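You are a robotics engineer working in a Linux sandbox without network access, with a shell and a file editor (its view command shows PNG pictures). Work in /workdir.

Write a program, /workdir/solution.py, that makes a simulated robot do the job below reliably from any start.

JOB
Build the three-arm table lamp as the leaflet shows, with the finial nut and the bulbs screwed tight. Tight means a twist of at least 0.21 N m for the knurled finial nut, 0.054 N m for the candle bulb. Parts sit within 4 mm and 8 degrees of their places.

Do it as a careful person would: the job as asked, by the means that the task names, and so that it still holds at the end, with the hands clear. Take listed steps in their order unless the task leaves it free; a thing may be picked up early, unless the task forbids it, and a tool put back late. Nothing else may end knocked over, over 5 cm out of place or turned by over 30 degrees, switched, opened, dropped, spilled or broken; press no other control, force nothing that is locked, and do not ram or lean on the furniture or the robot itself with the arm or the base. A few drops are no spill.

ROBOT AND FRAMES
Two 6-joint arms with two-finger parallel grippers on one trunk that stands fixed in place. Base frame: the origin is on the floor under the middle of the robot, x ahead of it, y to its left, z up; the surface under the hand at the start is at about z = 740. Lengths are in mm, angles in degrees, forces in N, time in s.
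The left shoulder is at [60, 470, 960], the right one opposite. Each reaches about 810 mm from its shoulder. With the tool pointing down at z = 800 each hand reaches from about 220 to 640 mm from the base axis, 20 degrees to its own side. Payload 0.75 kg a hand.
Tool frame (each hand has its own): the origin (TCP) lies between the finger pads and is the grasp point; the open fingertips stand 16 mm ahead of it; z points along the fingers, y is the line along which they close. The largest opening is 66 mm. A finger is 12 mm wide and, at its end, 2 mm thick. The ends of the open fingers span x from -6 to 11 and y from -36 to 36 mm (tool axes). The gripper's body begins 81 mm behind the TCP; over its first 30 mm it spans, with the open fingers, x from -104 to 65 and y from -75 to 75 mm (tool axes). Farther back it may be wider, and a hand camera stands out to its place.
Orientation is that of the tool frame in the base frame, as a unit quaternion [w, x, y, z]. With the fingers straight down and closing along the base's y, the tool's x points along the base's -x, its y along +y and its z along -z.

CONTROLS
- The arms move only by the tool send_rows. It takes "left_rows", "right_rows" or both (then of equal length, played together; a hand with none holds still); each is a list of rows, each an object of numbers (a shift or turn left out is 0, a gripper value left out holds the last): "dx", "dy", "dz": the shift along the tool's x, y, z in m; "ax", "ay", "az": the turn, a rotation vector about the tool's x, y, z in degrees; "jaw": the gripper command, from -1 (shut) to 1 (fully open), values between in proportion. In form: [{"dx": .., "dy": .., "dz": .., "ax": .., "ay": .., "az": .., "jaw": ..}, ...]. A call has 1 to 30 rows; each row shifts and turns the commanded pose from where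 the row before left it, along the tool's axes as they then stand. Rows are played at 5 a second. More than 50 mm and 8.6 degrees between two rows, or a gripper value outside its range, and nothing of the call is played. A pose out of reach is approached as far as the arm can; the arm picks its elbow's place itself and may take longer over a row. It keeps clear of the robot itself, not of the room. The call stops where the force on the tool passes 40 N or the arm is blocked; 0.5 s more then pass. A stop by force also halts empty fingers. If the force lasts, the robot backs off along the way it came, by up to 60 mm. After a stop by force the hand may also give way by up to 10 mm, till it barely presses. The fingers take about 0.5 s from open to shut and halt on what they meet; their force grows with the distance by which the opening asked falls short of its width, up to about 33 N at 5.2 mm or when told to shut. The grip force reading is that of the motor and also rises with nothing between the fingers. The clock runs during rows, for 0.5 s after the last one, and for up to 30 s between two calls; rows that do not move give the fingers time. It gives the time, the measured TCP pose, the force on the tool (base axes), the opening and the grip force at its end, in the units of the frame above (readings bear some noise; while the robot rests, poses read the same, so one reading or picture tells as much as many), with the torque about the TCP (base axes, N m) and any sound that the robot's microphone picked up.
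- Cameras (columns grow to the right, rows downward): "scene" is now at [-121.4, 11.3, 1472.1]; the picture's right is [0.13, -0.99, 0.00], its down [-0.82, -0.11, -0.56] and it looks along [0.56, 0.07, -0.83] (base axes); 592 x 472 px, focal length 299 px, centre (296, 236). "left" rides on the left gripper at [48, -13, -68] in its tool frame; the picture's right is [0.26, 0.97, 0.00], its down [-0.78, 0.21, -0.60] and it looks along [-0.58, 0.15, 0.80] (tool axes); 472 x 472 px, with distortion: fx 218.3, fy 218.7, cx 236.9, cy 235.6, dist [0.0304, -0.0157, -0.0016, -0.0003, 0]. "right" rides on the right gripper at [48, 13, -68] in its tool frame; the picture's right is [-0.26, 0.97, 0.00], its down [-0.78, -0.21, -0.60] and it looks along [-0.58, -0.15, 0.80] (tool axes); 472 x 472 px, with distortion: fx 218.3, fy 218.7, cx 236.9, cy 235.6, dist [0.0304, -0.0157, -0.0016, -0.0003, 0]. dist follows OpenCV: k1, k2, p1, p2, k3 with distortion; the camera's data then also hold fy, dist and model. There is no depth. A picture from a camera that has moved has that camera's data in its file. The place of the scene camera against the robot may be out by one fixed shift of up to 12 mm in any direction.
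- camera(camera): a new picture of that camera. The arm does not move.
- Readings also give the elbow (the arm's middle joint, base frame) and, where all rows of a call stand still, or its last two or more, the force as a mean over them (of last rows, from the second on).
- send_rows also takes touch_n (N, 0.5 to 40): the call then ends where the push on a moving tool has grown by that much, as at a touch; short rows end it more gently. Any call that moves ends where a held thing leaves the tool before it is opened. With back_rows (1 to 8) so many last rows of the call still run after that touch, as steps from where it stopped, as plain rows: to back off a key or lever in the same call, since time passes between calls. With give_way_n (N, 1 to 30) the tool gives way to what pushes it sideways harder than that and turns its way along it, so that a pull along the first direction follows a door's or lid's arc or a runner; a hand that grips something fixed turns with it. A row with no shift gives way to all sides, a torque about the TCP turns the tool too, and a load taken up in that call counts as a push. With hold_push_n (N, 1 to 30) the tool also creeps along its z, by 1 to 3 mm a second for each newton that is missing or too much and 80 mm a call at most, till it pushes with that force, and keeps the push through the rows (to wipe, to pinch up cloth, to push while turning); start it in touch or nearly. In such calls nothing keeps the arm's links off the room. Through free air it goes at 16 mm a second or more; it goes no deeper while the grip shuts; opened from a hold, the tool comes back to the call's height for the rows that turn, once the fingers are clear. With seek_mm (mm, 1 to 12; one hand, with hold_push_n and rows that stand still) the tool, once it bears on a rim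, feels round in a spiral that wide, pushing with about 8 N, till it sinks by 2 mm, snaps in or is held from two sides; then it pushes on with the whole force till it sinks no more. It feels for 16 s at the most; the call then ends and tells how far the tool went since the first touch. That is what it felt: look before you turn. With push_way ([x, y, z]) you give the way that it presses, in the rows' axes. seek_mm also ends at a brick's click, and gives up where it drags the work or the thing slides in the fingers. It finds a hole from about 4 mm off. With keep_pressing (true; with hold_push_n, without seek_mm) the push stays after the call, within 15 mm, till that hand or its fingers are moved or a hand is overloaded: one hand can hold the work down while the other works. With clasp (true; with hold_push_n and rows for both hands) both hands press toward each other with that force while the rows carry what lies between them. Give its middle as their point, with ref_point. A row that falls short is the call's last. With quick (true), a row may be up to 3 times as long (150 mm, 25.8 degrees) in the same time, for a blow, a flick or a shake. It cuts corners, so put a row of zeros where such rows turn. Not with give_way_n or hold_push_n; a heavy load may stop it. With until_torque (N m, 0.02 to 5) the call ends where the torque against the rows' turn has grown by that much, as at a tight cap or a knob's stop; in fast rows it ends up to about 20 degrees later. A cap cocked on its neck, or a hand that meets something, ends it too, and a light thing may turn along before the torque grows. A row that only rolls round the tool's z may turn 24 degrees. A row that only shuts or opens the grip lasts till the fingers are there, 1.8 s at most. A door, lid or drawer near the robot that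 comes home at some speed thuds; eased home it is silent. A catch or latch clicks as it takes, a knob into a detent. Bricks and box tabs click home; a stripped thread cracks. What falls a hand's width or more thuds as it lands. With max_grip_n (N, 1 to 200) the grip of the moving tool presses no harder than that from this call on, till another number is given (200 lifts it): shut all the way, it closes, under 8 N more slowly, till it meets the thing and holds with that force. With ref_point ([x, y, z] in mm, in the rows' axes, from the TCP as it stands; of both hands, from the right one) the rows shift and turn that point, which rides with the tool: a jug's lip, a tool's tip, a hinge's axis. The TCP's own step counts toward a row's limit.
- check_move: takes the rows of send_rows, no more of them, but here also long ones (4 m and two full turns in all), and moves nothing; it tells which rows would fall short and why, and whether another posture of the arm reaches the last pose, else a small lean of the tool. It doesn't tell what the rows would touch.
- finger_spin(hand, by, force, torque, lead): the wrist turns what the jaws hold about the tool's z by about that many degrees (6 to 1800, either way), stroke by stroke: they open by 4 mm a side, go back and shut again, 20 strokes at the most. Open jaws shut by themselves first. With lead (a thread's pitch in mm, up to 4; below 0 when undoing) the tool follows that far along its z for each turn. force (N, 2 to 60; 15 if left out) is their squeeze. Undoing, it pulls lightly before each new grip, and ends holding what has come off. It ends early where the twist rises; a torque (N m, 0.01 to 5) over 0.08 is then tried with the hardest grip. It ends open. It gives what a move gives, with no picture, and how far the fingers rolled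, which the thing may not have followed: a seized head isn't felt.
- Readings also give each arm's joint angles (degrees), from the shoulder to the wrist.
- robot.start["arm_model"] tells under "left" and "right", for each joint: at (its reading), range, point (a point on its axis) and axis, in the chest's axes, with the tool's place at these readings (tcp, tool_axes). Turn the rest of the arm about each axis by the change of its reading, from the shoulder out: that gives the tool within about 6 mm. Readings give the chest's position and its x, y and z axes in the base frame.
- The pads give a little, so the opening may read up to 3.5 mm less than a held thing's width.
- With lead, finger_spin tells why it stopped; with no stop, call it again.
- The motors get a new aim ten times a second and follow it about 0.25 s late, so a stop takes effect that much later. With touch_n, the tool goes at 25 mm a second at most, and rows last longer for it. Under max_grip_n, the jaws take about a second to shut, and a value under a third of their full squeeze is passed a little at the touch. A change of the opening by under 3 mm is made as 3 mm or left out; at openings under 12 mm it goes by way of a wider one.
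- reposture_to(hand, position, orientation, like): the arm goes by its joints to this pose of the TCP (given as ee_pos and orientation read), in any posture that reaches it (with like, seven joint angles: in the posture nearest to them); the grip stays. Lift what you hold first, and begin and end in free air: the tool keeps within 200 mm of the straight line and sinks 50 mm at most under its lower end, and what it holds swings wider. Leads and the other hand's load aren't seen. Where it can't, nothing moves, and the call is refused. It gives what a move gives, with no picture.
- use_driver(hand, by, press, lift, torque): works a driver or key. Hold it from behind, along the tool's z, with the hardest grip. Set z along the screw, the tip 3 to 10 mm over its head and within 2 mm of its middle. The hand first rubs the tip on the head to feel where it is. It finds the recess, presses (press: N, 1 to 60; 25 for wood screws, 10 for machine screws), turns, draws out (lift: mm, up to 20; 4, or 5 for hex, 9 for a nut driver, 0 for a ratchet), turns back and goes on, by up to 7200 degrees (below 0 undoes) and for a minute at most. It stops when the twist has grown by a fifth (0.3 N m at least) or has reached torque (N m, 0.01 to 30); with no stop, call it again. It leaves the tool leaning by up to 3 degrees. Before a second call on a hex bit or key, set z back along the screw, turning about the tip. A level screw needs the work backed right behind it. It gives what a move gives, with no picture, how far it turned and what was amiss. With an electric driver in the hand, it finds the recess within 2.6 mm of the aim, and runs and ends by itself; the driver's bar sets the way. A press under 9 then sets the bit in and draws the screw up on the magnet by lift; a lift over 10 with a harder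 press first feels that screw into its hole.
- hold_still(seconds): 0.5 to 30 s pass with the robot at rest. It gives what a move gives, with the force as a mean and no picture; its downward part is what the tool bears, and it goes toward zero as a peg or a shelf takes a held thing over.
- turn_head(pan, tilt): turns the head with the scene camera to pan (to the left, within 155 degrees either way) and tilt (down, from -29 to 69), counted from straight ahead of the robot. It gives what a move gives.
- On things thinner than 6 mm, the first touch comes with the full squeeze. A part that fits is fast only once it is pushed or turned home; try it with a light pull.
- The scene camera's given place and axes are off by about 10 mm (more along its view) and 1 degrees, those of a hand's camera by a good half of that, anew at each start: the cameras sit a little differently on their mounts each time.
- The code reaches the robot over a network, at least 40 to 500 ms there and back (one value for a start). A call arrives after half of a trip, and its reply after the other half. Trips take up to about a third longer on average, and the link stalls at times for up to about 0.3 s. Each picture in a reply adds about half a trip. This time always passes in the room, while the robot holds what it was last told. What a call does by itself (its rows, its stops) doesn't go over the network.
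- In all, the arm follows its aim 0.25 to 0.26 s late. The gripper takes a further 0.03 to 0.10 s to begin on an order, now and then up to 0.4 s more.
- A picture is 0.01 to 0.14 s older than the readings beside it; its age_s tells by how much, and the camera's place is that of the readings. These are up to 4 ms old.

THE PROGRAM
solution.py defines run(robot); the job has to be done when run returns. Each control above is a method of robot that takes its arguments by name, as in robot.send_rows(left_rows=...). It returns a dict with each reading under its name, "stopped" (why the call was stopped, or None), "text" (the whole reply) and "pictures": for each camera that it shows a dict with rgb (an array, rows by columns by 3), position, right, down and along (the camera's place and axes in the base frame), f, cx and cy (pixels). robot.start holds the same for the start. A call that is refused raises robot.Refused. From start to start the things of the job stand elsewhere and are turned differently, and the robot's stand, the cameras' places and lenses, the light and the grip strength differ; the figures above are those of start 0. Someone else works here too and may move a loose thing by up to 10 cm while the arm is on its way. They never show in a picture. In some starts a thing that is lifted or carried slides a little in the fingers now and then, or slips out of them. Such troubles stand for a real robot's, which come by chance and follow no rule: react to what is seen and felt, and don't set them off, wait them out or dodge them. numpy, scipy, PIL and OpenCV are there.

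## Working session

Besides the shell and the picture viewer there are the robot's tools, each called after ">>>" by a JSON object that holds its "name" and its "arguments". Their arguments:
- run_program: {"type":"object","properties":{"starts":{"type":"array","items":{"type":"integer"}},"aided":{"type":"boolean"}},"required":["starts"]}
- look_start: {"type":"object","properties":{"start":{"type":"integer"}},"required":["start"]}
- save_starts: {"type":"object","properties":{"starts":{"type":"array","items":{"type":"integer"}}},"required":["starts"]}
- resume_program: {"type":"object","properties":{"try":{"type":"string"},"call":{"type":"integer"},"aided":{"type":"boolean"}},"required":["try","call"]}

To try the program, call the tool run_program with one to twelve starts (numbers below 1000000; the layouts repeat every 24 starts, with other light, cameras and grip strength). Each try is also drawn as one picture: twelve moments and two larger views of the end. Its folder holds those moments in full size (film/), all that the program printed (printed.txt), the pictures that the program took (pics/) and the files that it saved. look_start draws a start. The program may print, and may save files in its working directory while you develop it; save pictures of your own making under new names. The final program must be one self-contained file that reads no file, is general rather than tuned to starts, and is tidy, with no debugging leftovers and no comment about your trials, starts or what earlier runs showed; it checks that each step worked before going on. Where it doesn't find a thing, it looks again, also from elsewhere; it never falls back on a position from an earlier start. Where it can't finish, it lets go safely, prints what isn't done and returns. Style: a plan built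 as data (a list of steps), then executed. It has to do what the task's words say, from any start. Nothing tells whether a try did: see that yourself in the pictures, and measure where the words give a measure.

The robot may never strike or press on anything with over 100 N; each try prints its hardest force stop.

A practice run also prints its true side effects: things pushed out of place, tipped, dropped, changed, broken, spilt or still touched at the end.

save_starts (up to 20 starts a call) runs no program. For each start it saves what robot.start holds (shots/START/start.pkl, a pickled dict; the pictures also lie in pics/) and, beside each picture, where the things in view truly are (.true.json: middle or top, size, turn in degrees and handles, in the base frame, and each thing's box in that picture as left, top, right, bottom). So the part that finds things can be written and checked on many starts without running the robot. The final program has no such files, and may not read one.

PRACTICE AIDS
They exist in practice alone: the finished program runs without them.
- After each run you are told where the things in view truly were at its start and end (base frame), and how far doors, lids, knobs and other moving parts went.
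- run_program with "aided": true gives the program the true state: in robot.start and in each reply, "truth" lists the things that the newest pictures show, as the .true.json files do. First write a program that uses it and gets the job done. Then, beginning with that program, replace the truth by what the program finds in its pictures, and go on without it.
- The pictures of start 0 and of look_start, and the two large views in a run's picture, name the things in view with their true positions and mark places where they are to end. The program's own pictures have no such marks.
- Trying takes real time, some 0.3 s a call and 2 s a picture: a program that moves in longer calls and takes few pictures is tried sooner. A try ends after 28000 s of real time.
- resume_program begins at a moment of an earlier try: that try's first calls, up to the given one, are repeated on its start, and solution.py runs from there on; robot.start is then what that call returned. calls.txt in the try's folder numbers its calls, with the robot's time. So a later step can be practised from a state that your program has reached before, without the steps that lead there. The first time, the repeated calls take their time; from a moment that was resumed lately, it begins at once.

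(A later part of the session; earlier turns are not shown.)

```bash
cd /workdir/dev; cat src/70_job*
```

```text
# ------------------------------------------------------------------ handling the parts

# Joint angles, the same for either arm: well above the table, and from which the cameras see all of it.
PARKED = np.array([0.0, -22.0, 108.0, 0.0, 94.0, 0.0])
SURVEY = np.array([[17, -5, 119, -35, 51, -132], [25, 27, 69, -32, 95, -71], [36, 8, 98, -29, 85, -69],
                   [16, 43, 36, 23, 114, -50], [-25, -4, 111, 37, 85, -4], [30, 22, 70, 18, 82, -7],
                   [59, -10, 112, -20, 86, 7], [44, 13, 84, -8, 74, 25], [26, 32, 65, 37, 98, 27],
                   [22, 21, 88, 61, 50, 77], [24, 39, 51, 41, 87, 99], [34, 10, 96, 33, 48, 138]], float)
NEARBY = leaps_along((X, (-9, 0, 9)), (Y, (-9, 0, 9)))
SLIDES = leaps_along((X, (-5, 0, 5)), (Z, (-5, 0, 5)), (4, (-14, 0, 14)))
SLIPS = np.vstack([leaps_along((X, range(-16, 17, 8)), (Z, range(-8, 25, 8)), (4, range(-28, 29, 14))),
                   leaps_along((3, (-7, 0, 7)), (5, (-7, 0, 7)))])
ASKEW = leaps_along((3, (-9, 0, 9)), (4, (-9, 0, 9)))
SWIVELS = leaps_along((5, (-10, -5, 5, 10)))
SEEN, WELL_SEEN = 0.2, 0.36     # shares of a part's lines that must show
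PECKS, PECK_STEP = 18, 2.8


def pinch(part):
    """The frame in the tool at which the fingers grip a part."""
    return shift(FINGERTIP - UP * grip_on(part).depth)


def visible(part):
    """Which of the six ways to move show in a picture; a ball's tilt doesn't."""
    return np.array([1, 1, 1] + [part.kind != "bead"] * 3)


def has_dropped(hand):
    return hand.load is not None and (hand.emptied or hand.opening < grip_on(hand.load).width * 0.6)


def holds_badly(hand):
    """Whether the part in a hand has slid to the fingers' edge, or can't be made out between them."""
    return hand.load is not None and (hand.puzzled or hand.opening < grip_on(hand.load).width - 5)


class Hunch:
    """The odds of a seat being so far from where it was seen.  A camera judges least well along its line of sight."""

    def __init__(self, line_of_sight, play):
        self.play, self.places, along = play, grid_over((-6, -6), (6.1, 6.1), 0.25), unit(line_of_sight * [1, 1, 0])
        self.odds = (5 + (self.places @ along / 1.5) ** 2 + (self.places @ np.cross(UP, along) / 0.9) ** 2) ** -3.5

    def likeliest(self):
        return self.places.reshape(-1, 3)[ndimage.gaussian_filter(self.odds, 2.7 * self.play).argmax()]

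    def rule_out(self, place):
        self.odds *= 1 - 0.9 * ramp(length(self.places - place), self.play + 0.4, self.play - 0.4)


class Worker:
    """Finds, takes and puts down parts, and checks each of these by sight and feel."""

    def __init__(self, robot):
        self.hands = [Hand(robot, side) for side in ("left", "right")]
        self.room = self.planner = self.foot = None
        self.attempt = None     # the tool pose at which a hand last set out to take or leave something

    # Getting about.

    def swing(self, hand, joints, opening=None):
        obstacles, load = self.room.obstacles([hand.load]), hand.load and hand.load.seat_skin
        hand.swing(plan_route(hand.arm, hand.joints, joints, lambda way: obstacles.gap(hand.arm, way, hand.opening, load)),
                   opening)

    def park(self, hand):
        if effort(hand.joints, PARKED) > 40:
            self.swing(hand, PARKED)

    def travel(self, hand, joints, opening=None):
        """Takes a hand to a posture, with the other one out of its way."""
        if np.isnan(joints).any():
            raise Trouble(f"the {hand.side} hand can't reach there")
        self.park(self.hands[hand is self.hands[0]])
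        self.swing(hand, joints, opening)

    def back_out(self, hand, speed=0.4):
        way_out, hand.way_out = hand.way_out, None
        if way_out is not None:
            hand.glide(way_out, speed)

    # Looking.

    def look_from(self, hand, postures):
        views = []
        for joints in postures:
            try:
                self.travel(hand, joints, None if hand.load else FULL_OPENING)
            except Trouble:
                continue
            views.append(hand.look())
        return views

    def search(self, part):
        """Looks for a part that isn't seen where it should be: first near there, then all over the table."""
        near, find = np.array([*part.middle[:2], MAT_TOP]), self.find_lamp if part is self.foot else self.find_part
        hand = min(self.hands, key=lambda hand: length(near - hand.arm.shoulder) + 400 * bool(hand.load))
        views = self.look_from(hand, self.planner.outlooks(hand, near, 5, 290 if part is self.foot else 190))
        if not find(part, Volume(views, self.room.mat, near - 150, near + 150), WELL_SEEN):
            views += [view for hand in self.hands for view in self.look_from(hand, SURVEY)]
            if not find(part, Volume(views, self.room.mat, *WORK_SPACE), SEEN + 0.05):
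                raise Trouble(f"the {part.kind} isn't to be found")
        part.lost = False

    def find_part(self, part, volume, enough):
        for found in volume.find([part.kind], self.room.besides([part]), self.room.fixed, [RESTS]):
            if found.support > enough + 0.04 * (part.kind != "arm"):
                part.seat, part.host, part.fallen = found.seat, None, found.fallen
                return True
        return part.host is not None and self.find_on_seat(part, nearest_views(volume.views, part.middle, 4), enough - 0.05)

    def find_on_seat(self, part, views, enough):
        """Whether a part shows at its seat.  A shade that several pictures show askew on its pan counts as loose."""
        self.locate_lamp(views[::-1], part.middle, part.host)
        turning, may_lean = 2 * (part.kind in ("hub", "arm")), part.kind == "shade"
        found = best_fit([part], views, part.pose, [1.5, 1.5, 2, 2, 2, turning], self.room.besides([part]), ASKEW,
                         may_lean * WELL_SEEN)
        askew = may_lean and length(found.step[3:5]) > 6.5
        if found.support < enough or askew and len(views) == 1:
            return False
        if askew:
            part.put(found.motion @ part.pose, None)
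        else:
            part.move(turned_about(part.pose[:3, 3], found.step[5]))
        return True

    def find_lamp(self, foot, volume, enough):
        """Tries the lamp, turned every way, where it stood and wherever the colours suit its foot."""
        lamp, axes, fits = self.room.family(foot), shift(foot.pose[:3, 3]), []
        turns = range(-60, 60, 10) if self.planner.mounted("hub") else [0]
        for guess in [foot] + [guesses[0] for guesses in volume.guesses("foot", 0, True)][:3]:
            leaps = [np.r_[(guess.pose - axes)[:2, 3], 0, 0, 0, turn] for turn in turns]
            views = nearest_views(volume.views, guess.middle, 4)[::-1]
            tried = [fit(lamp, views[-1:], axes, [5, 5, 1, 0, 0, 4], (), (9, 4, 2), leap) for leap in leaps]
            leap = max(tried, key=lambda found: found.support).step
            fits.append(fit(lamp, views, axes, [3, 3, 1, 0, 0, 2], self.room.besides(lamp), leap=leap))
        best = max(fits, key=lambda found: found.support)
        found = best.support > (SEEN + 0.05 if length(best.step[:3]) < 10 else enough)
        if found:
            foot.move(best.motion)
        return found

    def locate(self, part, views):
        """Measures a part that lies on the table.  Drops the earlier pictures if it has moved since."""
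        afloat, standing = self.room.mat.afloat(part), abs(part.pose[Z, Z]) > 0.995
        if abs(afloat) < 2.5:
            part.move(shift(0, 0, -afloat))
        tilt, turn = (0.3, 3 * (part.kind in ("hub", "arm"))) if standing else (4, 5)
        spread = [3, 3, 0.8 if abs(afloat) < 2.5 else 3, tilt, tilt, turn]
        found = best_fit([part], views, shift(part.middle), spread, self.room.besides([part]), NEARBY, WELL_SEEN)
        if len(views) > 1 and found.latest < 0.5 * found.support:
            del views[:-1]
            return self.locate(part, views)
        if found.support < SEEN:
            part.lost = True
            raise Trouble(f"the {part.kind} isn't where it was")
        part.move(found.motion)

    def locate_lamp(self, views, point, host=None, turns=()):
        """Measures the lamp, most exactly at this point, and then the host's play on it."""
        self.foot.move(shift(0, 0, MAT_TOP - self.foot.pose[Z, 3]))
        lamp, axes = self.room.family(self.foot), shift(point)
        turning = 1.5 if any(part.kind == "hub" for part in lamp) else 0
        leaps = [to_step(inverse(axes) @ turned_about(self.foot.middle, turn) @ axes) for turn in turns]
        found = best_fit(lamp, views, axes, [2, 2, 1, 0.3, 0.3, turning], self.room.besides(lamp),
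                         [*leaps, *NEARBY], WELL_SEEN + 0.05 if leaps else SEEN + 0.05)
        if found.lines < 60 and found.support < 0.5:
            return
        if min(found.support, found.latest + 0.05) < SEEN:
            self.foot.lost = True
            raise Trouble("the lamp isn't where it was")
        self.foot.move(axes @ from_step(found.step * [1, 1, 1, 0, 0, 1]) @ inverse(axes))
        if found.support < WELL_SEEN + 0.1 and len(self.planner.mounted("arm")) == 3:
            self.locate_arms(views[-1:])
        if host not in (None, self.foot):
            family = self.room.family(host)
            spread, reach = ([0.4, 0.4, 0.4, 0.8, 0.8, 2], 3) if host.kind == "hub" else ([1.5, 1.5, 0.8, 0, 0.4, 1.5], 5)
            pose = fit(family, views, host.pose, spread, self.room.besides(family), (reach, 3, 1.5, 1.2)).motion @ host.pose
            self.foot.move(shift((pose - host.pose)[:3, 3]))
            host.put(pose, host.host)

    def locate_arms(self, views):
        """Measures how each arm stands within its play.  What they have all turned by, the hub has."""
        hub, arms = self.planner.mounted("hub")[0], self.planner.mounted("arm")
        for arm in arms:
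            family = self.room.family(arm)
            found = best_fit(family, views, arm.pose, [0.8, 0.3, 1, 0, 0, 2], self.room.besides(family), SWIVELS, WELL_SEEN)
            if found.support > WELL_SEEN and found.lines > 60:
                arm.seat = arm.seat @ spin(Z, found.step[5])
        turn = np.mean([wrapped(bearing(arm.seat[:3, X]), 120) for arm in arms])
        hub.seat = hub.seat @ spin(Z, turn)
        for arm in arms:
            arm.seat = arm.seat @ spin(Z, -turn * (1 + HOLE / SOCKET))

    def note_load(self, hand, view, spread):
        """Measures how the held part sits in the fingers, and notes how it looks there."""
        part, others = hand.load, self.room.besides([hand.load])
        axes, shows = hand.pose @ pinch(part), visible(part)
        found = fit([part], [view], axes, shows * spread, others, (5, 2.5, 1.2))
        if found.support < SEEN + 0.1 and found.lines > 50:
            far = best_fit([part], [view], axes, shows * [2.5, 0.7, 2.5, 3, 5, 3], others, np.unique(shows * SLIPS, axis=0), 1)
            found = far if far.support > found.support + 0.15 else found
        part.move(found.motion)
        hand.tracing = Tracing(part, view, others)
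        hand.puzzled = found.support < SEEN - 0.07 and found.lines > 50 and part.kind != "arm"

    def examine(self, hand):
        """Looks whether the held part has slid in the fingers, and how far.  Returns the picture."""
        part, view = hand.load, hand.look()
        if has_dropped(hand):
            raise Trouble(f"the {part.kind} has left the fingers")
        axes, others, unmoved = hand.pose @ pinch(part), self.room.besides([part]), hand.tracing.kept(view)
        if unmoved < 0.7:
            spread, leaps = visible(part) * [2.5, 0.5, 2.5, 1, 5, 1], visible(part) * SLIDES
            found = best_fit([hand.tracing], [view], axes, spread, others, leaps, 0.6 * hand.tracing.support)
            if found.support / hand.tracing.support < 0.4 > unmoved:
                found = best_fit([part], [view], axes, spread, others, leaps, 1)
            elif found.support / hand.tracing.support < unmoved + 0.08 + 4 / max(found.lines, 1):
                return view
            part.move(found.motion)
            self.note_load(hand, view, 0.25 * np.abs(found.step))
        return view

    # Taking and putting down.

    def close_on(self, part, transfer):
        """Comes up to a part, measuring it on the way, and grips it."""
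        hand, grip, views = transfer.hand, grip_on(part), []
        self.attempt = part.pose @ transfer.grasp
        self.travel(hand, hand.arm.joints_for(backed(self.attempt, 65)), transfer.openings[0])
        hand.way_out = hand.pose
        for distance in (30, 10, 0):
            views.append(hand.look())
            if part in self.room.family(self.foot):
                self.locate_lamp(views[-2:], carried(part.pose, UP * grip.height), part)
            else:
                self.locate(part, views)
            hand.glide(backed(part.pose @ transfer.grasp, distance), free=distance > 0)
        hand.shut(grip.force)
        if not -5 < hand.opening - grip.width < 3.5:
            hand.open(transfer.openings[0])
            part.lost = part.host is None
            raise Trouble(f"the fingers didn't close on the {part.kind}")

    def take(self, part, transfer):
        hand, lift = transfer.hand, self.planner.lift(part)
        self.close_on(part, transfer)
        miss = to_step(inverse(hand.pose @ pinch(part)) @ part.pose @ transfer.grasp @ pinch(part))
        centred = from_step(miss * [1, 0, 1, 0, 1, 0])      # the fingers have pushed it to their middle
        part.seat, part.host = pinch(part) @ centred @ inverse(transfer.grasp @ pinch(part)), hand
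        hand.load, hand.way_out = part, raised(hand.pose, lift)
        self.note_load(hand, hand.look(), [0.7, 0.4, 0.7, 0.7, 1.5, 0.7])
        self.back_out(hand, 0.15)
        self.examine(hand)

    def let_go(self, hand, opening):
        hand.glide(hand.pose, free=False)
        hand.open(opening)
        hand.load, hand.goal, hand.way_out = None, None, backed(hand.pose, 50)
        self.back_out(hand)

    def set_down(self, hand, goal, opening):
        """Puts the held part on the mat."""
        part = hand.load
        self.travel(hand, hand.arm.joints_for(goal.tool(part, 32)))
        self.examine(hand)
        hand.way_out = hand.pose
        hand.glide(goal.tool(part, 10))
        hand.glide(goal.tool(part, -3), 0.12, free=False)
        self.examine(hand)
        if goal.offset(part)[Z] > (25 if hand.puzzled else 4.5):
            raise Trouble(f"the {part.kind} doesn't come down to the mat")
        part.put(shift(goal.offset(part) * [1, 1, 0]) @ goal.pose, None)
        self.let_go(hand, opening)
        self.locate(part, [hand.look()])

    def put_on(self, hand, goal, opening):
        """Lowers the held part onto its seat on the lamp, feeling for it round where it is seen."""
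        part, views, hand.goal = hand.load, [], goal

        def measure():
            views.append(self.examine(hand))
            if holds_badly(hand):
                raise Trouble(f"the {part.kind} sits badly in the fingers")
< truncated lines 288-305 >
...nch.rule_out(landing)
        else:
            raise Trouble(f"the {part.kind} won't go on")
        part.put(goal.pose, goal.host)
        part.fallen = False
        self.let_go(hand, opening)
        part.lost = not self.find_on_seat(part, [hand.look()], SEEN)
        if part.lost:
            raise Trouble(f"the {part.kind} isn't seen on its seat")

    def peck(self, hand, goal, aim):
        """Lowers the held part by small steps till it is held up.  Returns whether it has gone past the entry."""
        part, lags = hand.load, []
        for target in np.arange(goal.offset(part)[Z] - PECK_STEP, goal.entry - 20, -PECK_STEP):
            hand.glide(goal.tool(part, target, aim), 0.12, free=False)
            height = goal.offset(part)[Z]
            lags.append(height - target)
            if height < goal.entry - 4.5 or lags[-1] - min(lags) > grip_on(part).give + 3 * (height > goal.entry + 2.5):
                break
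        return height < max(goal.entry - 4.5, 1.5)

    def push_home(self, hand, goal, landing, slack):
        """Slides a part that has entered down to its seat, or else off again.  Returns whether it is home."""
        part = hand.load
        for target in [*np.arange(goal.entry - 22, 8, -45), -goal.press]:
            hand.glide(goal.tool(part, target, landing), 0.15, free=False)
            self.examine(hand)
            if goal.offset(part)[Z] > (target + 8 if target > 0 else slack):
                hand.glide(goal.tool(part, goal.entry + 13, landing), 0.2, free=False)
                return False
        return True

    def catch_thread(self, hand, goal):
        """Turns the held part on, and tries it with a light pull.  Turns it back if it has come along."""
        centre = hand.load.pose[:3, 3]
        hand.twirl(centre, goal.turn, -2.5, 0.4)
        rest = hand.pose
        hand.glide(raised(rest, 7.5), 0.12, free=False)
        if (hand.pose - rest)[Z, 3] < 3.2 or hand.force[Z] < -10:
            hand.glide(rest, 0.12, free=False)
            return True
        hand.glide(raised(rest, 14), 0.2, free=False)
        hand.twirl(centre, -goal.turn)
        return False

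    def bring(self, part, goal):
        """Takes a part to its goal, by way of the mat if no one grasp serves at both ends."""
        for _ in range(4):
            if part.host not in self.hands:
                self.take(part, self.planner.next_leg(part, goal)[0])
            anew = goal.host and holds_badly(part.host)
            transfer, leg = self.planner.next_leg(part, self.planner.nearest_place(part) if anew else goal)
            turned = replace(leg, seat=leg.seat @ spin(Z, transfer.spin))
            self.attempt = turned.pose @ transfer.grasp
            (self.put_on if leg.host else self.set_down)(transfer.hand, turned, transfer.openings[1])
            if leg is goal:
                return
        raise Trouble(f"the {part.kind} doesn't get to its place")

    def shove(self, moved, way, turn, speed):
        """Grips the lamp, and takes its foot or its hub along a way and round the rod."""
        handle, transfer = self.planner.handle(moved, self.planner.course(way, turn))
        if not transfer.hand:
            raise Trouble(f"no way to move the {moved.kind}")
        self.close_on(handle, transfer)
        hand, motions = transfer.hand, self.planner.course(way, turn)
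        poses = motions @ hand.pose
        try:
            hand.trace(poses[1:], speed, free=False)
            lag = (poses[-1] - hand.pose)[:3, 3] * [1, 1, 0]
            if 5 < length(lag) < 35:
                hand.glide(shift(lag) @ poses[-1], speed, free=False)
        finally:
            moved.move(motions[length((poses - hand.pose)[:, :3, 3]).argmin()])
            self.let_go(hand, transfer.openings[1])
        self.locate_lamp([hand.look()], handle.middle, moved)

    def unload(self, for_good=False):
        """Puts down what the hands hold, to be taken anew.  An upright arm is better kept, as it would topple."""
        for part in [hand.load for hand in self.hands if hand.load]:
            if for_good or part.kind != "arm" or part.fallen:
                self.bring(part, self.planner.nearest_place(part))

    def shun_attempt(self):
        if self.attempt is not None:
            self.planner.shunned.append(self.attempt)
        self.attempt = None

    def back_off(self):
        """After trouble: notes what has left the fingers and whether the lamp may have moved, and leaves tight places."""
        for hand in self.hands:
            part, goal, hand.goal = hand.load, hand.goal, None
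            if has_dropped(hand):
                over_seat = goal and length(goal.offset(part)[:2]) < 25
                part.put(*((goal.pose, goal.host) if over_seat else (part.pose, None)))
                part.lost, hand.load = True, None
                hand.open(grip_on(part).width + 6)      # the fingers may have closed on something else
            if hand.way_out is not None:
                self.foot.lost |= length((hand.pose - self.foot.pose)[:2, 3]) < LAMP_RADIUS + 30
                self.back_out(hand, 0.25)

    def regroup(self):
        """Finds what isn't where it was, the lamp first."""
        self.back_off()
        for part in [self.foot, *self.room.parts]:
            if part.lost:
                self.search(part)


# ------------------------------------------------------------------ the job

@dataclass
class Thread:
    pitch: float
    home: float             # the part's height on its host when it is tight
    force: float
    twist: float            # what it is tightened to, in N m, unless the fingers slip before that
    least: float            # what the job asks for


THREADS = dict(nut=Thread(1.25, 150, 200, 0.285, 0.21), bulb=Thread(2.8, 30.6, 13, 0.12, 0.054))
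WRIST_FRICTION, FIRM = 0.035, 0.085     # in N m; a part that takes a firm twist has come down on its seat
SHORT_STROKE, HARD_STROKES = [9] * 5, 7


class Job(Worker):
    """The steps of the plan.  Each can be begun anew after trouble, and does only what is left of it."""

    site = None

    def survey(self):
        """Looks all over the table with both hands, calibrates the arms from these pictures and finds the parts."""
        views, readings = [], []
        for joints, hand in itertools.product(SURVEY, self.hands):
            hand.swing([joints], FULL_OPENING)
            views.append(hand.look())
            readings.append(hand.motors)
        for k, hand in enumerate(self.hands):
            hand.adopt_mount(views[k::2], readings[k::2])
        arms = [hand.arm for hand in self.hands]
        spots = calibrate(arms, views)
        for arm in arms:
            balance_colours(arm, views)
        mat, leaflet = Mat(views), leaflet_points(views, spots)
        volume = Volume(views, mat, *WORK_SPACE)
        parts = volume.find(list(Counter(COUNTS).elements()), [], leaflet, FINDING)
        standing = [part for part in parts if part.kind not in ("arm", "shade") and part.pose[Z, Z] > 0.99]
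        bottoms = np.array([part.pose[:3, 3] for part in standing])
        level = levelling(bottoms, mat.floor(bottoms), (4, 2, 1))
        for arm in arms:
            arm.level = level @ arm.level
        for part in parts:
            part.move(level)
        missing = Counter(COUNTS) - Counter(part.kind for part in parts)
        if missing["foot"]:
            raise Trouble("the foot isn't to be found")
        racks = [carried(shift(*part.pose[:2, 3], MAT_TOP) @ spin(Z, bearing(part.pose[:3, X])), SHAPES["rack"].skin)
                 for part in parts if part.kind == "arm"]
        fixed = np.vstack([leaflet, volume.cloths(parts), *racks])
        parts += [Part(kind, shift(bottoms.mean(0)), lost=True) for kind in missing.elements()]
        self.room = Room(mat, parts, fixed)
        self.planner = Planner(self.room, self.hands)
        self.foot = self.planner.foot

    def mount(self, kind, count=1):
        """Sees to it that so many parts of this kind sit on the lamp."""
        if len(self.planner.mounted(kind)) < count:
            if kind == "arm" and (count > 1 or any(hand.load for hand in self.hands)):
                self.turn_hub(self.planner.turn_for_arm())
            self.bring(*self.planner.choose(kind)[1:])

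    def set_aside(self, needs_moving):
        for part in [hand.load for hand in self.hands if hand.load] + self.planner.loose():
            if part.host or needs_moving(part):
                self.bring(part, self.planner.place_aside(part, self.site))

    def draw_foot(self):
        """Clears a lane, and slides the foot by its stem to where the hands reach over the whole lamp."""
        if self.site is None:
            self.site = self.planner.site()
        self.set_aside(lambda part: part.kind != "arm" and self.planner.blocks(part, self.site, FOOT_RADIUS + 25))
        for _ in range(3):
            way = (self.site - self.foot.pose[:3, 3]) * [1, 1, 0]
            if length(way) > 7:
                self.shove(self.foot, way, 0, 0.2)
        self.site = self.foot.pose[:3, 3]

    def make_room(self):
        """Sets aside what would be hard to take once the lamp has its arms."""
        self.set_aside(lambda part: self.planner.in_the_way(part, self.site))

    def turn_hub(self, turn):
        if abs(turn) > 5:
            self.shove(self.planner.mounted("hub")[0], np.zeros(3), turn, 0.4)

    def face_arms(self):
        """Turns the hub, which its three arms now keep level, to where the hands reach all sockets."""
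        hub = self.planner.mounted("hub")[0]
        self.turn_hub(self.planner.turn_to_face(hub))
        hub.seat = MOUNTS["hub"].seat @ spin(Z, bearing(hub.seat[:3, X]))

    def tighten(self, kind):
        """Screws home the part of this kind that was put on last, stroke by stroke."""
        for part in self.room.family(self.foot):
            if part.kind == kind and not part.tight:
                self.screw(part, THREADS[kind])

    def screw(self, part, thread):
        """Runs a part down in long strokes, and goes on in short ones once it resists, so that slipping fingers stay on."""
        hand, grasp, arc = self.planner.stroke(part)
        long_stroke, twists = np.diff(np.linspace(0, arc, int(arc / 50) + 2)), [part.twist]
        self.travel(hand, hand.arm.joints_for(withdrawn(shift(part.pose[:3, 3]) @ grasp, hand)), FULL_OPENING)
        hand.way_out = hand.pose
        self.follow_thread(part, thread, hand.look())
        hand.glide(shift(part.pose[:3, 3] + 4 * UP) @ grasp)
        for _ in range(int((part.seat[Z, 3] - thread.home) / thread.pitch * 360 / arc) + 5 + HARD_STROKES):
            self.follow_thread(part, thread, hand.look())
            hand.settle(shift(part.pose[:3, 3]) @ grasp)
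            hand.shut(thread.force)
            try:
                steps = SHORT_STROKE[:arc // 9] if twists[-1] > FIRM else long_stroke
                turned, twist = self.stroke(hand, part, thread, steps, thread.twist if twists[-1] > FIRM else FIRM)
            finally:
                hand.open(grip_on(part).width + 14)
                hand.way_out = withdrawn(hand.pose, hand)
            twists.append(twist)
            done = twist > thread.twist or np.sum(np.array(twists) > FIRM) > HARD_STROKES
            if done:
                break
            hand.twirl(part.pose[:3, 3], turned, free=True)
            hand.way_out = withdrawn(hand.pose, hand)
        hand.open(FULL_OPENING)
        self.back_out(hand)
        self.follow_thread(part, thread, hand.look())
        part.tight = done and part.seat[Z, 3] < thread.home + 2
        if not part.tight:
            raise Trouble(f"the {part.kind} doesn't get tight")
        if part.twist < thread.least:
            print(f"The {part.kind} isn't quite tight: the fingers slip on it at {part.twist:.2f} N m.")

    def follow_thread(self, part, thread, view):
        """Measures how far down its thread the part has come."""
        self.locate_lamp([view], part.middle, part.host, turns=(-20, -10))
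        found = fit([part], [view], part.pose, [0.3, 0.3, 0.7, 0, 0, 0], self.room.besides([part]), (4, 2, 1.2))
        part.seat = raised(part.seat, max(found.step[Z], thread.home - part.seat[Z, 3]))

    def stroke(self, hand, part, thread, steps, enough):
        """Turns the gripped part clockwise by steps.  Returns how far, and the greatest twist it took near its home."""
        grip, start, turned, sunk, most = grip_on(part), hand.pose, 0.0, 0.0, 0.0
        if abs(hand.opening - grip.width) > 5:
            raise Trouble(f"the fingers didn't close on the {part.kind}")
        centre = carried(start, carried(inverse(start) @ part.pose, UP * grip.height) * [1, 0, 1])
        for step in steps:
            sinking, shares = min(thread.pitch * step / 360, part.seat[Z, 3] - thread.home), np.linspace(0, 1, 12)[1:]
            hand.trace(shift(0, 0, -sunk - sinking * shares) @ turned_about(centre, -turned - step * shares) @ start, 0.8, False)
            part.seat, turned, sunk = raised(part.seat, -sinking), turned + step, sunk + sinking
            if part.seat[Z, 3] < thread.home + 2:
                most = max(most, -hand.twist - WRIST_FRICTION)
                part.twist = max(part.twist, most)
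            if most > enough:
                break
        return turned, most

    def finish(self):
        for hand in self.hands:
            self.park(hand)

    def give_up(self):
        """Puts down what the hands hold, and takes them clear."""
        for action in (self.back_off, lambda: self.unload(for_good=True), self.finish):
            with suppress(*SETBACKS):
                action()


PLAN = [("survey",), ("mount", "stem"), ("mount", "bead"), ("draw_foot",), ("make_room",), ("mount", "hub"),
        *[("mount", "arm", count) for count in (1, 2, 3)], ("face_arms",), ("mount", "cover"), ("mount", "nut"), ("tighten", "nut"),
        *[("mount", kind, count) for kind in ("pan", "sleeve") for count in (1, 2, 3)],
        *[step for count in (1, 2, 3) for step in (("mount", "bulb", count), ("tighten", "bulb"))],
        *[("mount", "shade", count) for count in (1, 2, 3)], ("finish",)]
ATTEMPTS = 8


def carry_out(job, step):
    """Tries a step till it has worked."""
    for attempt in range(ATTEMPTS):
        try:
            if job.room:
                job.regroup()
            if attempt % 2:
                job.unload(for_good=attempt > 3)
            getattr(job, step[0])(*step[1:])
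            job.attempt = None
            return True
        except SETBACKS as trouble:
            print("At", *step, "-", trouble)
            job.shun_attempt()
    return False


def run(robot):
    job = Job(robot)
    for number, step in enumerate(PLAN):
        if not carry_out(job, step):
            print("Not done:", "; ".join(" ".join(map(str, left)) for left in PLAN[number:]))
            if job.room:
                job.give_up()
            return
    print("The lamp is built.")
```

```bash
cd /workdir/dev; cat src/60_planner*; cat src/45_room*
```

```text
# ------------------------------------------------------------------ planning

# For each part, the kind of its host and its goal there.
MOUNTS = dict(stem=Goal("foot", shift(0, 0, 36), 124), bead=Goal("foot", shift(0, 0, 72), 88),
              hub=Goal("foot", shift(0, 0, 102), 58, period=120), arm=Goal("hub", shift(HOLE, 0, 27), 20.8, 4, period=360),
              cover=Goal("foot", shift(0, 0, 136), 24), nut=Goal("foot", shift(0, 0, 158), 2, turn=-220),
              pan=Goal("arm", shift(SOCKET, 0, 10), 34, 7), sleeve=Goal("arm", shift(SOCKET, 0, 13.4), 30.6),
              bulb=Goal("arm", shift(SOCKET, 0, 37.2), 7, 1.3, press=6), shade=Goal("arm", shift(SOCKET, 0, 13.4), 87, 4.2, 2))
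THIRDS, FACINGS = np.array([0, 120, 240]), np.arange(0, 120, 5)
FOOT_RADIUS, LAMP_RADIUS = 66.0, 116.0
EASY_TRANSFER, STOPOVER_COST = 40.0, 25.0


def excess(value, easy, limit):
    """A cost that begins where a value is no longer easy, and is 10 at its limit."""
    return 10 * np.maximum(0, (value - easy) / (limit - easy)) ** 3


def level_distance(points, others):
    """From each of the points to the nearest of the others, as seen from above."""
    return cKDTree(others[:, :2]).query(points[..., :2])[0]


def girth(part):
    return length((part.skin - part.middle)[:, :2]).max()


def least_cost(part, ways):
    return best_transfer(grasps_of(part), ways, ways, 360, 100).cost / 2


class Planner:
    """Chooses hands, grasps and places.  It moves nothing."""

    def __init__(self, room, hands):
        self.room, self.hands = room, hands
        self.foot = room.of_kind("foot")[0]
        self.shunned = []       # tool poses at which something went wrong

    def spans(self, points):
        """How far the points are from each hand's shoulder, as seen from above."""
        return length((points[..., None, :] - [hand.arm.shoulder for hand in self.hands])[..., :2])

    def nearest_hand(self, point):
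        return self.hands[self.spans(point).argmin()]

    def loose(self):
        return [part for part in self.room.besides([self.foot]) if part.host is None]

    # Where the lamp is built.

    def facing_costs(self, sites):
        """For each site and each bearing of the lamp's arms, how hard the sockets are to reach."""
        spans = self.spans(sites[..., None, None, :] + (HOLE + SOCKET) * spin(Z, FACINGS[:, None] + THIRDS)[..., :3, X])
        return (excess(spans.min(-1), 500, 548) + 0.2 * excess(spans.max(-1), 640, 760) + 0.002 * spans.min(-1)).sum(-1)

    def lane(self, sites):
        return np.linspace(self.foot.pose[:3, 3], sites, 12, axis=-2)

    def blocks(self, part, sites, radius):
        """Whether a part is in the foot's lane to each site, or within a radius of the site."""
        gaps = length((self.lane(sites) - part.middle)[..., :2]) - girth(part)
        return (gaps.min(-1) < FOOT_RADIUS + 8) | (gaps[..., -1] < radius)

    def site(self):
        """Where the foot should stand for a hand to reach the nut and each bulb from straight above."""
        sites = grid_over((320, -260), (600, 260), 6, MAT_TOP).reshape(-1, 3)
        sites = sites[self.room.mat.depth(sites) > 35]
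        spans, low = self.spans(sites), self.room.fixed[self.room.fixed[:, Z] < MAT_TOP + 60]
        costs = (self.facing_costs(sites).min(-1) + excess(spans.min(-1), 500, 548) + excess(spans[:, 1], 540, 620)
                 + excess(-self.room.mat.depth(sites), -FOOT_RADIUS - 5, -42)
                 + excess(-level_distance(self.lane(sites), low).min(-1), -FOOT_RADIUS - 30, -FOOT_RADIUS - 8)
                 + 0.01 * length(sites - self.foot.pose[:3, 3])
                 + sum(1.5 * self.blocks(part, sites, LAMP_RADIUS) for part in self.loose() if part.kind != "arm"))
        return sites[costs.argmin()]

    def built_at(self, site):
        """Points on the lamp as it will stand at the site with its arms."""
        poses = dict(foot=shift(site) @ spin(Z, FACINGS[self.facing_costs(site).argmin(), None]))
        for kind in ("hub", "nut", "arm", "pan"):
            poses[kind] = poses[MOUNTS[kind].host] @ spin(Z, THIRDS if kind == "arm" else 0) @ MOUNTS[kind].seat
        return np.vstack([points for kind in poses for points in carried(poses[kind], SHAPES[kind].skin)])

    def later_points(self, part, site):
        """What will stand round a part once the lamp has its arms."""
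        gone = [part, *self.room.family(self.foot), *self.room.of_kind("arm"), *self.room.of_kind("hub")]
        return np.vstack([self.room.points(gone), self.built_at(site)])

    def later_cost(self, part, pose, site):
        """How hard it will be to take the part from this pose then."""
        hands = [self.nearest_hand(site)] if part.kind == "nut" else self.hands
        obstacles = Obstacles(self.later_points(part, site), self.room.headroom)
        return least_cost(part, self.ways_to_take(part, pose, obstacles, hands, part.kind == "nut"))

    def in_the_way(self, part, site):
        """Whether a loose part would be hard to take once the lamp has its arms."""
        at_risk = part.kind == "nut" or part.kind not in ("hub", "arm") and self.blocks(part, site, 280)
        return at_risk and self.later_cost(part, part.pose, site) > 15

    def place_aside(self, part, site):
        """A place on the mat where the part is out of the way and easy to take."""
        swept = carried(shift(self.lane(site)), self.foot.shape.skin[::9])
        taken, options = np.vstack([self.room.points([part]), self.built_at(site), *swept]), []
        hands = [self.spans(site).argmin()] if part.kind == "nut" else [0, 1]
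        for goal in self.free_places(part, taken, lambda spots: 0.02 * length(spots - site) + 0.01 * length(
                spots - part.middle) + excess(self.spans(spots)[:, hands].min(-1), 510, 610)):
            later = self.later_cost(part, goal.pose, site)
            if later < 14:
                last_leg = least_cost(part, self.ways_to_give(part, goal, grasps_of(part), self.hands))
                options.append((later + min(self.direct(part, goal).cost, EASY_TRANSFER + STOPOVER_COST + last_leg), goal))
                if options[-1][0] < 20 or len(options) == 5:
                    break
        if not options:
            raise Trouble(f"no room to set the {part.kind} aside")
        return min(options, key=lambda option: option[0])[1]

    def nearest_place(self, part):
        """A place on the mat where the hand that holds a part can put it down, well clear of the lamp."""
        taken, hand = self.room.points([part]), self.hands.index(part.host)
        places = self.free_places(part, taken, lambda spots: 0.01 * length(spots - part.middle) + excess(
            self.spans(spots)[:, hand], 460, 600) + excess(-length(spots - self.foot.pose[:3, 3]), -230, -130))
        for goal in places:
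            if self.direct(part, goal, EASY_TRANSFER).hand:
                return goal
        raise Trouble(f"no room to put the {part.kind} down")

    def free_places(self, part, taken, dislike):
        """Places on the mat that are clear of the taken points, the better ones first."""
        spots = grid_over((215, -450), (660, 450), 10, MAT_TOP).reshape(-1, 3)
        seats, period = [] if part.kind in ("bulb", "arm") else [np.eye(4)], 360 if part.kind == "arm" else 10
        if part.kind in ("bulb", "arm") or part.pose[Z, Z] < 0.5 and part.kind != "pan":
            for tilt in (90, -90) if part.fallen else [0] if part.kind == "arm" else [90]:
                seats += list(spin(Z, SPINS[::9]) @ resting(part.kind, tilt))
        radius = length(carried(seats[-1], part.shape.skin)[:, :2]).max()
        room = level_distance(spots, taken[::3]) - radius
        costs = np.where((room > 10) & (self.room.mat.depth(spots) > radius + 6), dislike(spots) + excess(-room, -50, -10), np.inf)
        for _ in range(24):
            if np.isfinite(costs.min()):
                spot = spots[costs.argmin()]
                costs[length(spots - spot) < 35] = np.inf
                yield from (Goal(None, shift(spot) @ seat, period=period) for seat in seats)

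    # Where the parts go.

    def mounted(self, kind):
        return [part for part in self.room.family(self.foot) if part.kind == kind]

    def askew(self, part):
        return part.host is None and self.room.mat.afloat(part) > 100

    def lift(self, part):
        """How high a part is lifted when it is taken."""
        return 45 + self.askew(part) * MOUNTS[part.kind].entry * 0.7

    def spare(self, kind):
        """The parts of a kind that are still to be mounted, or the one that is in a hand or askew on the lamp."""
        spare = [part for part in self.room.of_kind(kind) if part not in self.mounted(kind)]
        return [part for part in spare if part.host in self.hands or self.askew(part)] or spare

    def goals(self, kind):
        """The places on the lamp that may be filled next by a part of this kind."""
        goal = MOUNTS[kind]
        hosts, mounted, turns = self.mounted(goal.host), self.mounted(kind), [0]
        if goal.host == "arm":
            supply = self.nearest_hand(np.mean([part.middle for part in self.spare(kind)], 0))
            hosts = sorted((arm for arm in hosts if not any(part.host is arm for part in mounted)),
                           key=lambda arm: -length((arm.pose @ goal.seat)[:3, 3] - supply.arm.shoulder))
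        if kind == "arm":
            turns = [turn for turn in THIRDS if all(abs(wrapped(turn - bearing(arm.seat[:3, 3]))) > 60 for arm in mounted)]
        if kind == "hub":
            turns = [self.turn_to_face(self.foot)]
        return [replace(goal, host=hosts[0], seat=spin(Z, turn) @ goal.seat) for turn in turns]

    def turn_to_face(self, part):
        """How far a part on the lamp's rod is from the bearing at which the hands reach all sockets best."""
        costs = self.facing_costs(self.foot.pose[:3, 3])
        return wrapped(FACINGS[costs.argmin()] - bearing(part.pose[:3, X]), 120)

    def choose(self, kind):
        """The easiest of the spare parts of a kind, with its goal and what taking it there costs."""
        return min([(self.direct(part, goal).cost, part, goal) for part in self.spare(kind) for goal in self.goals(kind)],
                   key=lambda option: option[0])

    def turn_for_arm(self):
        """How far to turn the hub so that the next arm goes in easily."""
        hub = self.mounted("hub")[0]
        seat, costs = hub.seat, {0: self.choose("arm")[0]}
        for turn in (-30, 30, -60, 60, -90, 90, -120, 120):
            if min(costs.values()) > 18 + abs(turn) / 20 and self.handle(hub, self.course(np.zeros(3), turn))[1].hand:
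                hub.seat = seat @ spin(Z, turn)
                costs[turn] = self.choose("arm")[0] + 12 + abs(turn) / 20
                hub.seat = seat
        return min(costs, key=costs.get)

    # How they get there.

    def ways_to_take(self, part, pose, obstacles, hands=None, upright=False):
        return Ways(hands or self.hands, taking(pose @ grasps_of(part), self.lift(part)), grip_on(part).width, obstacles,
                    0.9 if upright else 0.08, self.shunned)

    def ways_to_give(self, part, goal, grasps, hands):
        return Ways(hands, giving(goal.pose @ grasps, goal), grip_on(part).width, self.room.obstacles([part]),
                    1.5 if goal.turn else 0.04, self.shunned, 45 if goal.host else 0)

    def direct(self, part, goal, ceiling=np.inf):
        """The best transfer of a part, from the hand or from where it lies, straight to a goal."""
        if part.host in self.hands:
            grasps = spin(Z, SPINS)[None] @ inverse(part.seat)
            return best_transfer(grasps, None, self.ways_to_give(part, goal, grasps, [part.host]), goal.period, ceiling)
        grasps, take = grasps_of(part), self.ways_to_take(part, part.pose, self.room.obstacles([part]))
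        return best_transfer(grasps, take, self.ways_to_give(part, goal, grasps, self.hands), goal.period, ceiling)

    def next_leg(self, part, goal):
        """How to move a part toward a goal, and where to: there, or to a place where it can be taken anew."""
        best, leg = self.direct(part, goal), goal
        if best.cost > EASY_TRANSFER and (part.kind != "arm" or part.fallen):
            grasps, obstacles, total = grasps_of(part), self.room.obstacles([part]), best.cost
            give = self.ways_to_give(part, goal, grasps, self.hands)
            hands = self.spans(part.middle).argmin(), self.spans(goal.pose[:3, 3]).argmin()
            for stop in self.free_places(part, self.room.points([part]), lambda spots: excess(
                    self.spans(spots)[:, hands], 480, 680).sum(1) + 0.01 * length(spots - part.middle)):
                first = self.direct(part, stop, total - STOPOVER_COST)
                if first.hand:
                    take = self.ways_to_take(part, stop.pose, obstacles)
                    second = best_transfer(grasps, take, give, goal.period, total - STOPOVER_COST - first.cost)
                    if second.hand:
                        best, leg, total = first, stop, first.cost + second.cost + STOPOVER_COST
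                if total < STOPOVER_COST + EASY_TRANSFER and leg is not goal:
                    break
        if not best.hand:
            raise Trouble(f"no way to bring the {part.kind} to its place")
        return best, leg

    def course(self, way, turn):
        """The motions that lead along a way and round the lamp's rod."""
        return shift(np.linspace(np.zeros(3), way, 29)) @ turned_about(self.foot.pose[:3, 3], np.linspace(0, turn, 29))

    def handle(self, moved, motions):
        """By which part, and how, a free hand can take the foot or the hub through a row of motions."""
        obstacles, options = self.room.obstacles(self.room.family(moved)), []
        hands = [hand for hand in self.hands if not hand.load]
        for part in self.mounted("stem" if moved is self.foot else "arm") or [moved]:
            T, width = part.pose @ grasps_of(part), grip_on(part).width
            take = Ways(hands, taking(T)[:4], width, self.room.obstacles([part]), 0.08, self.shunned)
            stops = [*(motion @ T for motion in motions[::4]), backed(motions[-1] @ T, 50)]
            move = Ways(hands, [(pose, 0) for pose in stops], width, obstacles, 0, [])
            options.append((part, best_transfer(grasps_of(part), take, move, 360)))
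        return min(options, key=lambda option: option[1].cost)

    def stroke(self, part):
        """The best clockwise stroke on an upright part: the hand, the grasp that begins it, and its arc."""
        grasps, obstacles, options = grasps_of(part), self.room.obstacles([part]), []
        grasps = grasps[grasps[:, 0, Z, Z] < -0.85]
        T, counts = shift(part.pose[:3, 3]) @ grasps, np.arange(1, 29)
        runs = (np.arange(len(SPINS))[:, None] - np.r_[0, counts]) % len(SPINS)
        for hand in self.hands:
            ways = Ways([hand], [(T, 7), (withdrawn(T, hand), 0)], grip_on(part).width, obstacles, 0.8, [])
            for row, joints in enumerate(ways.joints[hand][:, :, 0]):
                costs = ways.costs(hand, row)[0][runs]
                smooth = np.abs(np.diff(joints[runs], axis=1)).max(-1) < 40
                costs = np.maximum.accumulate(np.where(smooth, np.maximum(costs[:, 1:], costs[:, :1]), np.inf), 1) + 400 / counts
                first, count = np.unravel_index(costs.argmin(), costs.shape)
                options.append((costs.min(), hand, grasps[row, first], SPINS[counts[count]]))
        cost, *best = min(options, key=lambda option: option[0])
        if cost > 150:
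            raise Trouble(f"no hand can turn the {part.kind}")
        return best

    # Where to look from.

    def viewpoint(self, hand, goal, T):
        """A pose near T from which the camera sees the goal past the held part, and not as it will on the way down."""
        part, view, entry = hand.load, hand.view, carried(goal.pose, UP * goal.entry)
        marks = goal.host.skin[np.argsort(length(goal.host.skin - entry))[:150:3]]
        offsets = np.array(list(itertools.product(range(-44, 45, 22), range(-44, 45, 22), (0, 25))))
        joints = hand.arm.joints_for(shift(offsets) @ T)
        usable = strain(joints) < max(4, strain(hand.arm.joints_for(T)))
        usable[usable] = self.room.obstacles([part]).gap(hand.arm, joints[usable], hand.opening, part.seat_skin) > 12
        eye = carried(T @ inverse(view.tool), view.eye) - entry
        worth = np.minimum(angle_between(eye + offsets, eye - 25 * UP), 28) / 28 - 0.004 * length(offsets)
        for k in np.flatnonzero(usable):
            points = carried(view.tool @ inverse(T), marks - offsets[k])
            worth[k] += 2 * np.mean(view.shows(view.pixels(points)) & ~hidden(view.eye, points, part.shape, view.tool @ part.seat))
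        return shift(offsets[np.where(usable, worth, -1).argmax()]) @ T if usable.any() else T

    def outlooks(self, hand, point, count, distance=150):
        """Postures from which the camera sees a point from different sides."""
        leans = np.arange(-45, 46, 15)[:, None]
        poses = (shift(point) @ spin(Z, SPINS[::3]) @ spin(Y, leans + 180) @ shift(0.45 * distance, 0, -distance)).reshape(-1, 4, 4)
        joints = hand.arm.joints_for(poses)
        joints = joints[strain(joints) < 4]
        if len(joints):
            joints = joints[self.room.obstacles().gap(hand.arm, joints, FULL_OPENING) > 25]
        eyes, chosen = hand.arm.camera(joints, hand.arm.errors)[:, :3, 3], []
        worth = 150 - angle_between(eyes - point, UP)
        for _ in range(min(count, len(joints))):
            chosen.append(np.argmax(worth - 0.08 * effort(joints, joints[chosen[-1]] if chosen else hand.joints)))
            worth = np.minimum(worth, length(eyes - eyes[chosen[-1]]))
        return joints[chosen]


# ------------------------------------------------------------------ keeping clear of things

def corners_of(low, high):
    return np.array(list(itertools.product(*zip(low, high))), float)


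# The hand behind its fingers, as boxes in the tool frame: rail, body, camera and the housing opposite it.
HAND_BOXES = np.array([[(-30, -75, -112), (30, 75, -80)], [(-36, -33, -200), (36, 33, -80)],
                       [(30, -28, -92), (65, 28, -63)], [(-115, -26, -150), (-36, 26, -80)]], float)
HAND_CORNERS = np.vstack([corners_of(*box) for box in HAND_BOXES])
FINGER_CORNERS = np.vstack([corners_of((x0, y0, z), (x1, y1, z)) for z, x0, x1, y0, y1 in FINGER])
FINGER_PLANES = np.unique(ConvexHull(FINGER_CORNERS).equations.round(4), axis=0).astype(np.float32)
BODY_ALLOWANCE, LINK_RADIUS = 2.0, 45.0


def hand_gap(local, opening):
    """How far points of the tool frame are from the hand, at least."""
    local = local.astype(np.float32)
    mirrored = np.stack([local[..., X], np.abs(local[..., Y]) - opening / 2, local[..., Z]])
    gap = (np.tensordot(FINGER_PLANES[:, :3], mirrored, 1).T + FINGER_PLANES[:, 3]).T.max(0)
    for low, high in HAND_BOXES.astype(np.float32):
        beyond = [np.maximum(low[k] - local[..., k], local[..., k] - high[k]) for k in range(3)]
        gap = np.minimum(gap, np.maximum.reduce(beyond) - BODY_ALLOWANCE)
    return gap


def hand_corners(opening):
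    finger = FINGER_CORNERS + [0, opening / 2, 0]
    return np.vstack([finger, finger * [1, -1, 1], HAND_CORNERS + [0, 0, BODY_ALLOWANCE]])


def body_gap(points):
    """How far the points are from the robot's platform and mast."""
    x, y, z = np.moveaxis(points, -1, 0)
    return np.minimum(np.maximum(x - 170, z - 860), np.maximum(x - 80, abs(y) - 260))


class Obstacles:
    """Points that a hand has to keep away from, sorted into cells."""

    CELL, FAR = 14.0, 30.0

    def __init__(self, points, headroom):
        self.headroom, self.tree = headroom, cKDTree(points)
        cells = np.floor(points / self.CELL).astype(int)
        keys = (cells - cells.min(0)) @ [1, 1000, 1000000]
        order = np.argsort(keys, kind="stable")
        _, first, counts = np.unique(keys[order], return_index=True, return_counts=True)
        self.centres = (cells[order[first]] + 0.5) * self.CELL
        self.members = points[order[first[:, None] + (np.arange(28) / 28 * counts[:, None]).astype(int)]]

    def gap(self, arm, joints, opening, load=None, enough=FAR):
        """The smallest gap at each of these postures, up to what is enough.  The load is points in the tool frame."""
        _, elbow, wrist, tool = (arm.stand(arm.errors) @ link for link in arm.links(joints + arm.errors[:6]))
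        corners = carried(tool, hand_corners(opening))
        as_read = carried(arm.forward(joints), hand_corners(opening))       # the robot guards its body by its readings
        gaps = np.minimum(np.minimum(self.headroom(corners), body_gap(as_read) - 5).min(1), enough)
        reach = enough + self.CELL * 0.87
        near = np.flatnonzero(((self.centres > corners.min((0, 1)) - reach) & (self.centres < corners.max((0, 1)) + reach)).all(1))
        back = inverse(tool)
        posture, cell = np.nonzero(hand_gap(carried(back, self.centres[near]), opening) < reach)
        if len(cell):
            np.minimum.at(gaps, posture, hand_gap(carried(back[posture], self.members[near[cell]]), opening).min(1))
        forearm = np.linspace(elbow[:, :3, 3], wrist[:, :3, 3], 8, axis=1)
        gaps = np.minimum(gaps, self.tree.query(forearm, distance_upper_bound=enough + LINK_RADIUS)[0].min(1) - LINK_RADIUS)
        if load is not None:
            points = carried(tool, load)
            gaps = np.minimum(gaps, self.headroom(points).min(1))
            gaps = np.minimum(gaps, self.tree.query(points, distance_upper_bound=enough)[0].min(1) - 2)
        return gaps


def effort(joints, others):
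    """About how far, in mm, the hand sweeps between two postures."""
    return length((joints - others) * [8, 8, 6, 2.5, 3.5, 1.5])


def stops_between(arm, ends):
    """Postures that a way between two others might go through: above each end, nearer the shoulder, and high up."""
    poses = arm.tool(ends)
    inward = unit((arm.shoulder - poses[:, :3, 3]) * [1, 1, 0])
    stops = [arm.joints_for(shift(inward * back + UP * lift) @ poses)
             for lift, back in itertools.product((0, 35, 80, 140, 200), (0, 50, 120, 200)) if lift or back]
    for step in np.random.default_rng(0).normal([0, 0, 90, 0, 0, 0], [45, 45, 35, 15, 15, 10], (25, 6)):
        stops.append(arm.joints_for(shift(poses[:, :3, 3]) @ from_step(step) @ shift(-poses[:, :3, 3]) @ poses))
    for turn, stretch in itertools.product(np.linspace(*np.sort(ends[:, 0]) + [-12, 12], 5), (-25, -5, 15)):
        stops.append([[turn, stretch, 85 - stretch, *ends[:, 3:].mean(0)], [turn, stretch, 85 - stretch, 0, 80, 0]])
    stops = np.vstack(stops)
    return stops[~np.isnan(stops).any(1)]


def plan_route(arm, start, goal, gap_at, margin=16.0):
    """The corners of a way between two postures on which `gap_at` stays above the margin, or else a smaller one."""
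    nodes, known = np.array([start, goal]), {}
    at_ends = np.maximum(gap_at(nodes), -3)

    def free(i, j):
        if (i, j) not in known:
            span = effort(nodes[i], nodes[j])
            along = np.linspace(0, span, int(span / 18) + 3)[1:-1]
            needed = np.full(len(along), margin)
            for end, index, distance in ((0, i, along), (1, j, span - along)):
                if index == end:
                    needed = np.minimum(needed, at_ends[end] - 1.5 + 0.08 * distance)
            way = nodes[i] + np.outer(along / max(span, 1e-6), nodes[j] - nodes[i])
            known[i, j] = i == j or all((gap_at(way[k::3]) >= needed[k::3]).all() for k in range(min(3, len(way))))
        return known[i, j]

    if free(0, 1):
        return nodes[1:]
    stops = stops_between(arm, nodes)
    nodes = np.vstack([nodes, stops[gap_at(stops) >= margin + 3]])
    costs = effort(nodes[2:, None], nodes[2:]) + effort(start, nodes[2:])[:, None] + effort(goal, nodes[2:])
    for i, j in np.column_stack(np.unravel_index(np.argsort(costs, None), costs.shape)) + 2:
        if len(known) > 300:
            break
        if known.get((j, 1), True) and free(0, i) and free(j, 1) and free(i, j):
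            return nodes[[i, j, 1]]
    if margin > 5:
        return plan_route(arm, start, goal, gap_at, margin / 2)
    raise Trouble("there is no free way for the arm")


class Room:
    """What stands on the table."""

    def __init__(self, mat, parts, fixed):
        self.mat, self.parts, self.fixed = mat, parts, fixed

    def headroom(self, points):
        """How far the points are from the table, the mat and the robot's body."""
        return np.minimum(points[..., Z] - self.mat.floor(points), body_gap(points))

    def family(self, part):
        """A part with all that is mounted on it."""
        return [part] + [kin for other in self.parts if other.host is part for kin in self.family(other)]

    def of_kind(self, kind):
        return [part for part in self.parts if part.kind == kind]

    def besides(self, parts):
        return [part for part in self.parts if part not in parts and (part.kind == "foot" or not part.lost)]

    def points(self, without=()):
        """What has to be kept clear of.  A hand takes its load along when it gets out of the other one's way."""
        return np.vstack([self.fixed] + [part.skin for part in self.besides(without) if not hasattr(part.host, "arm")])

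    def obstacles(self, without=()):
        return Obstacles(self.points(without), self.headroom)
```

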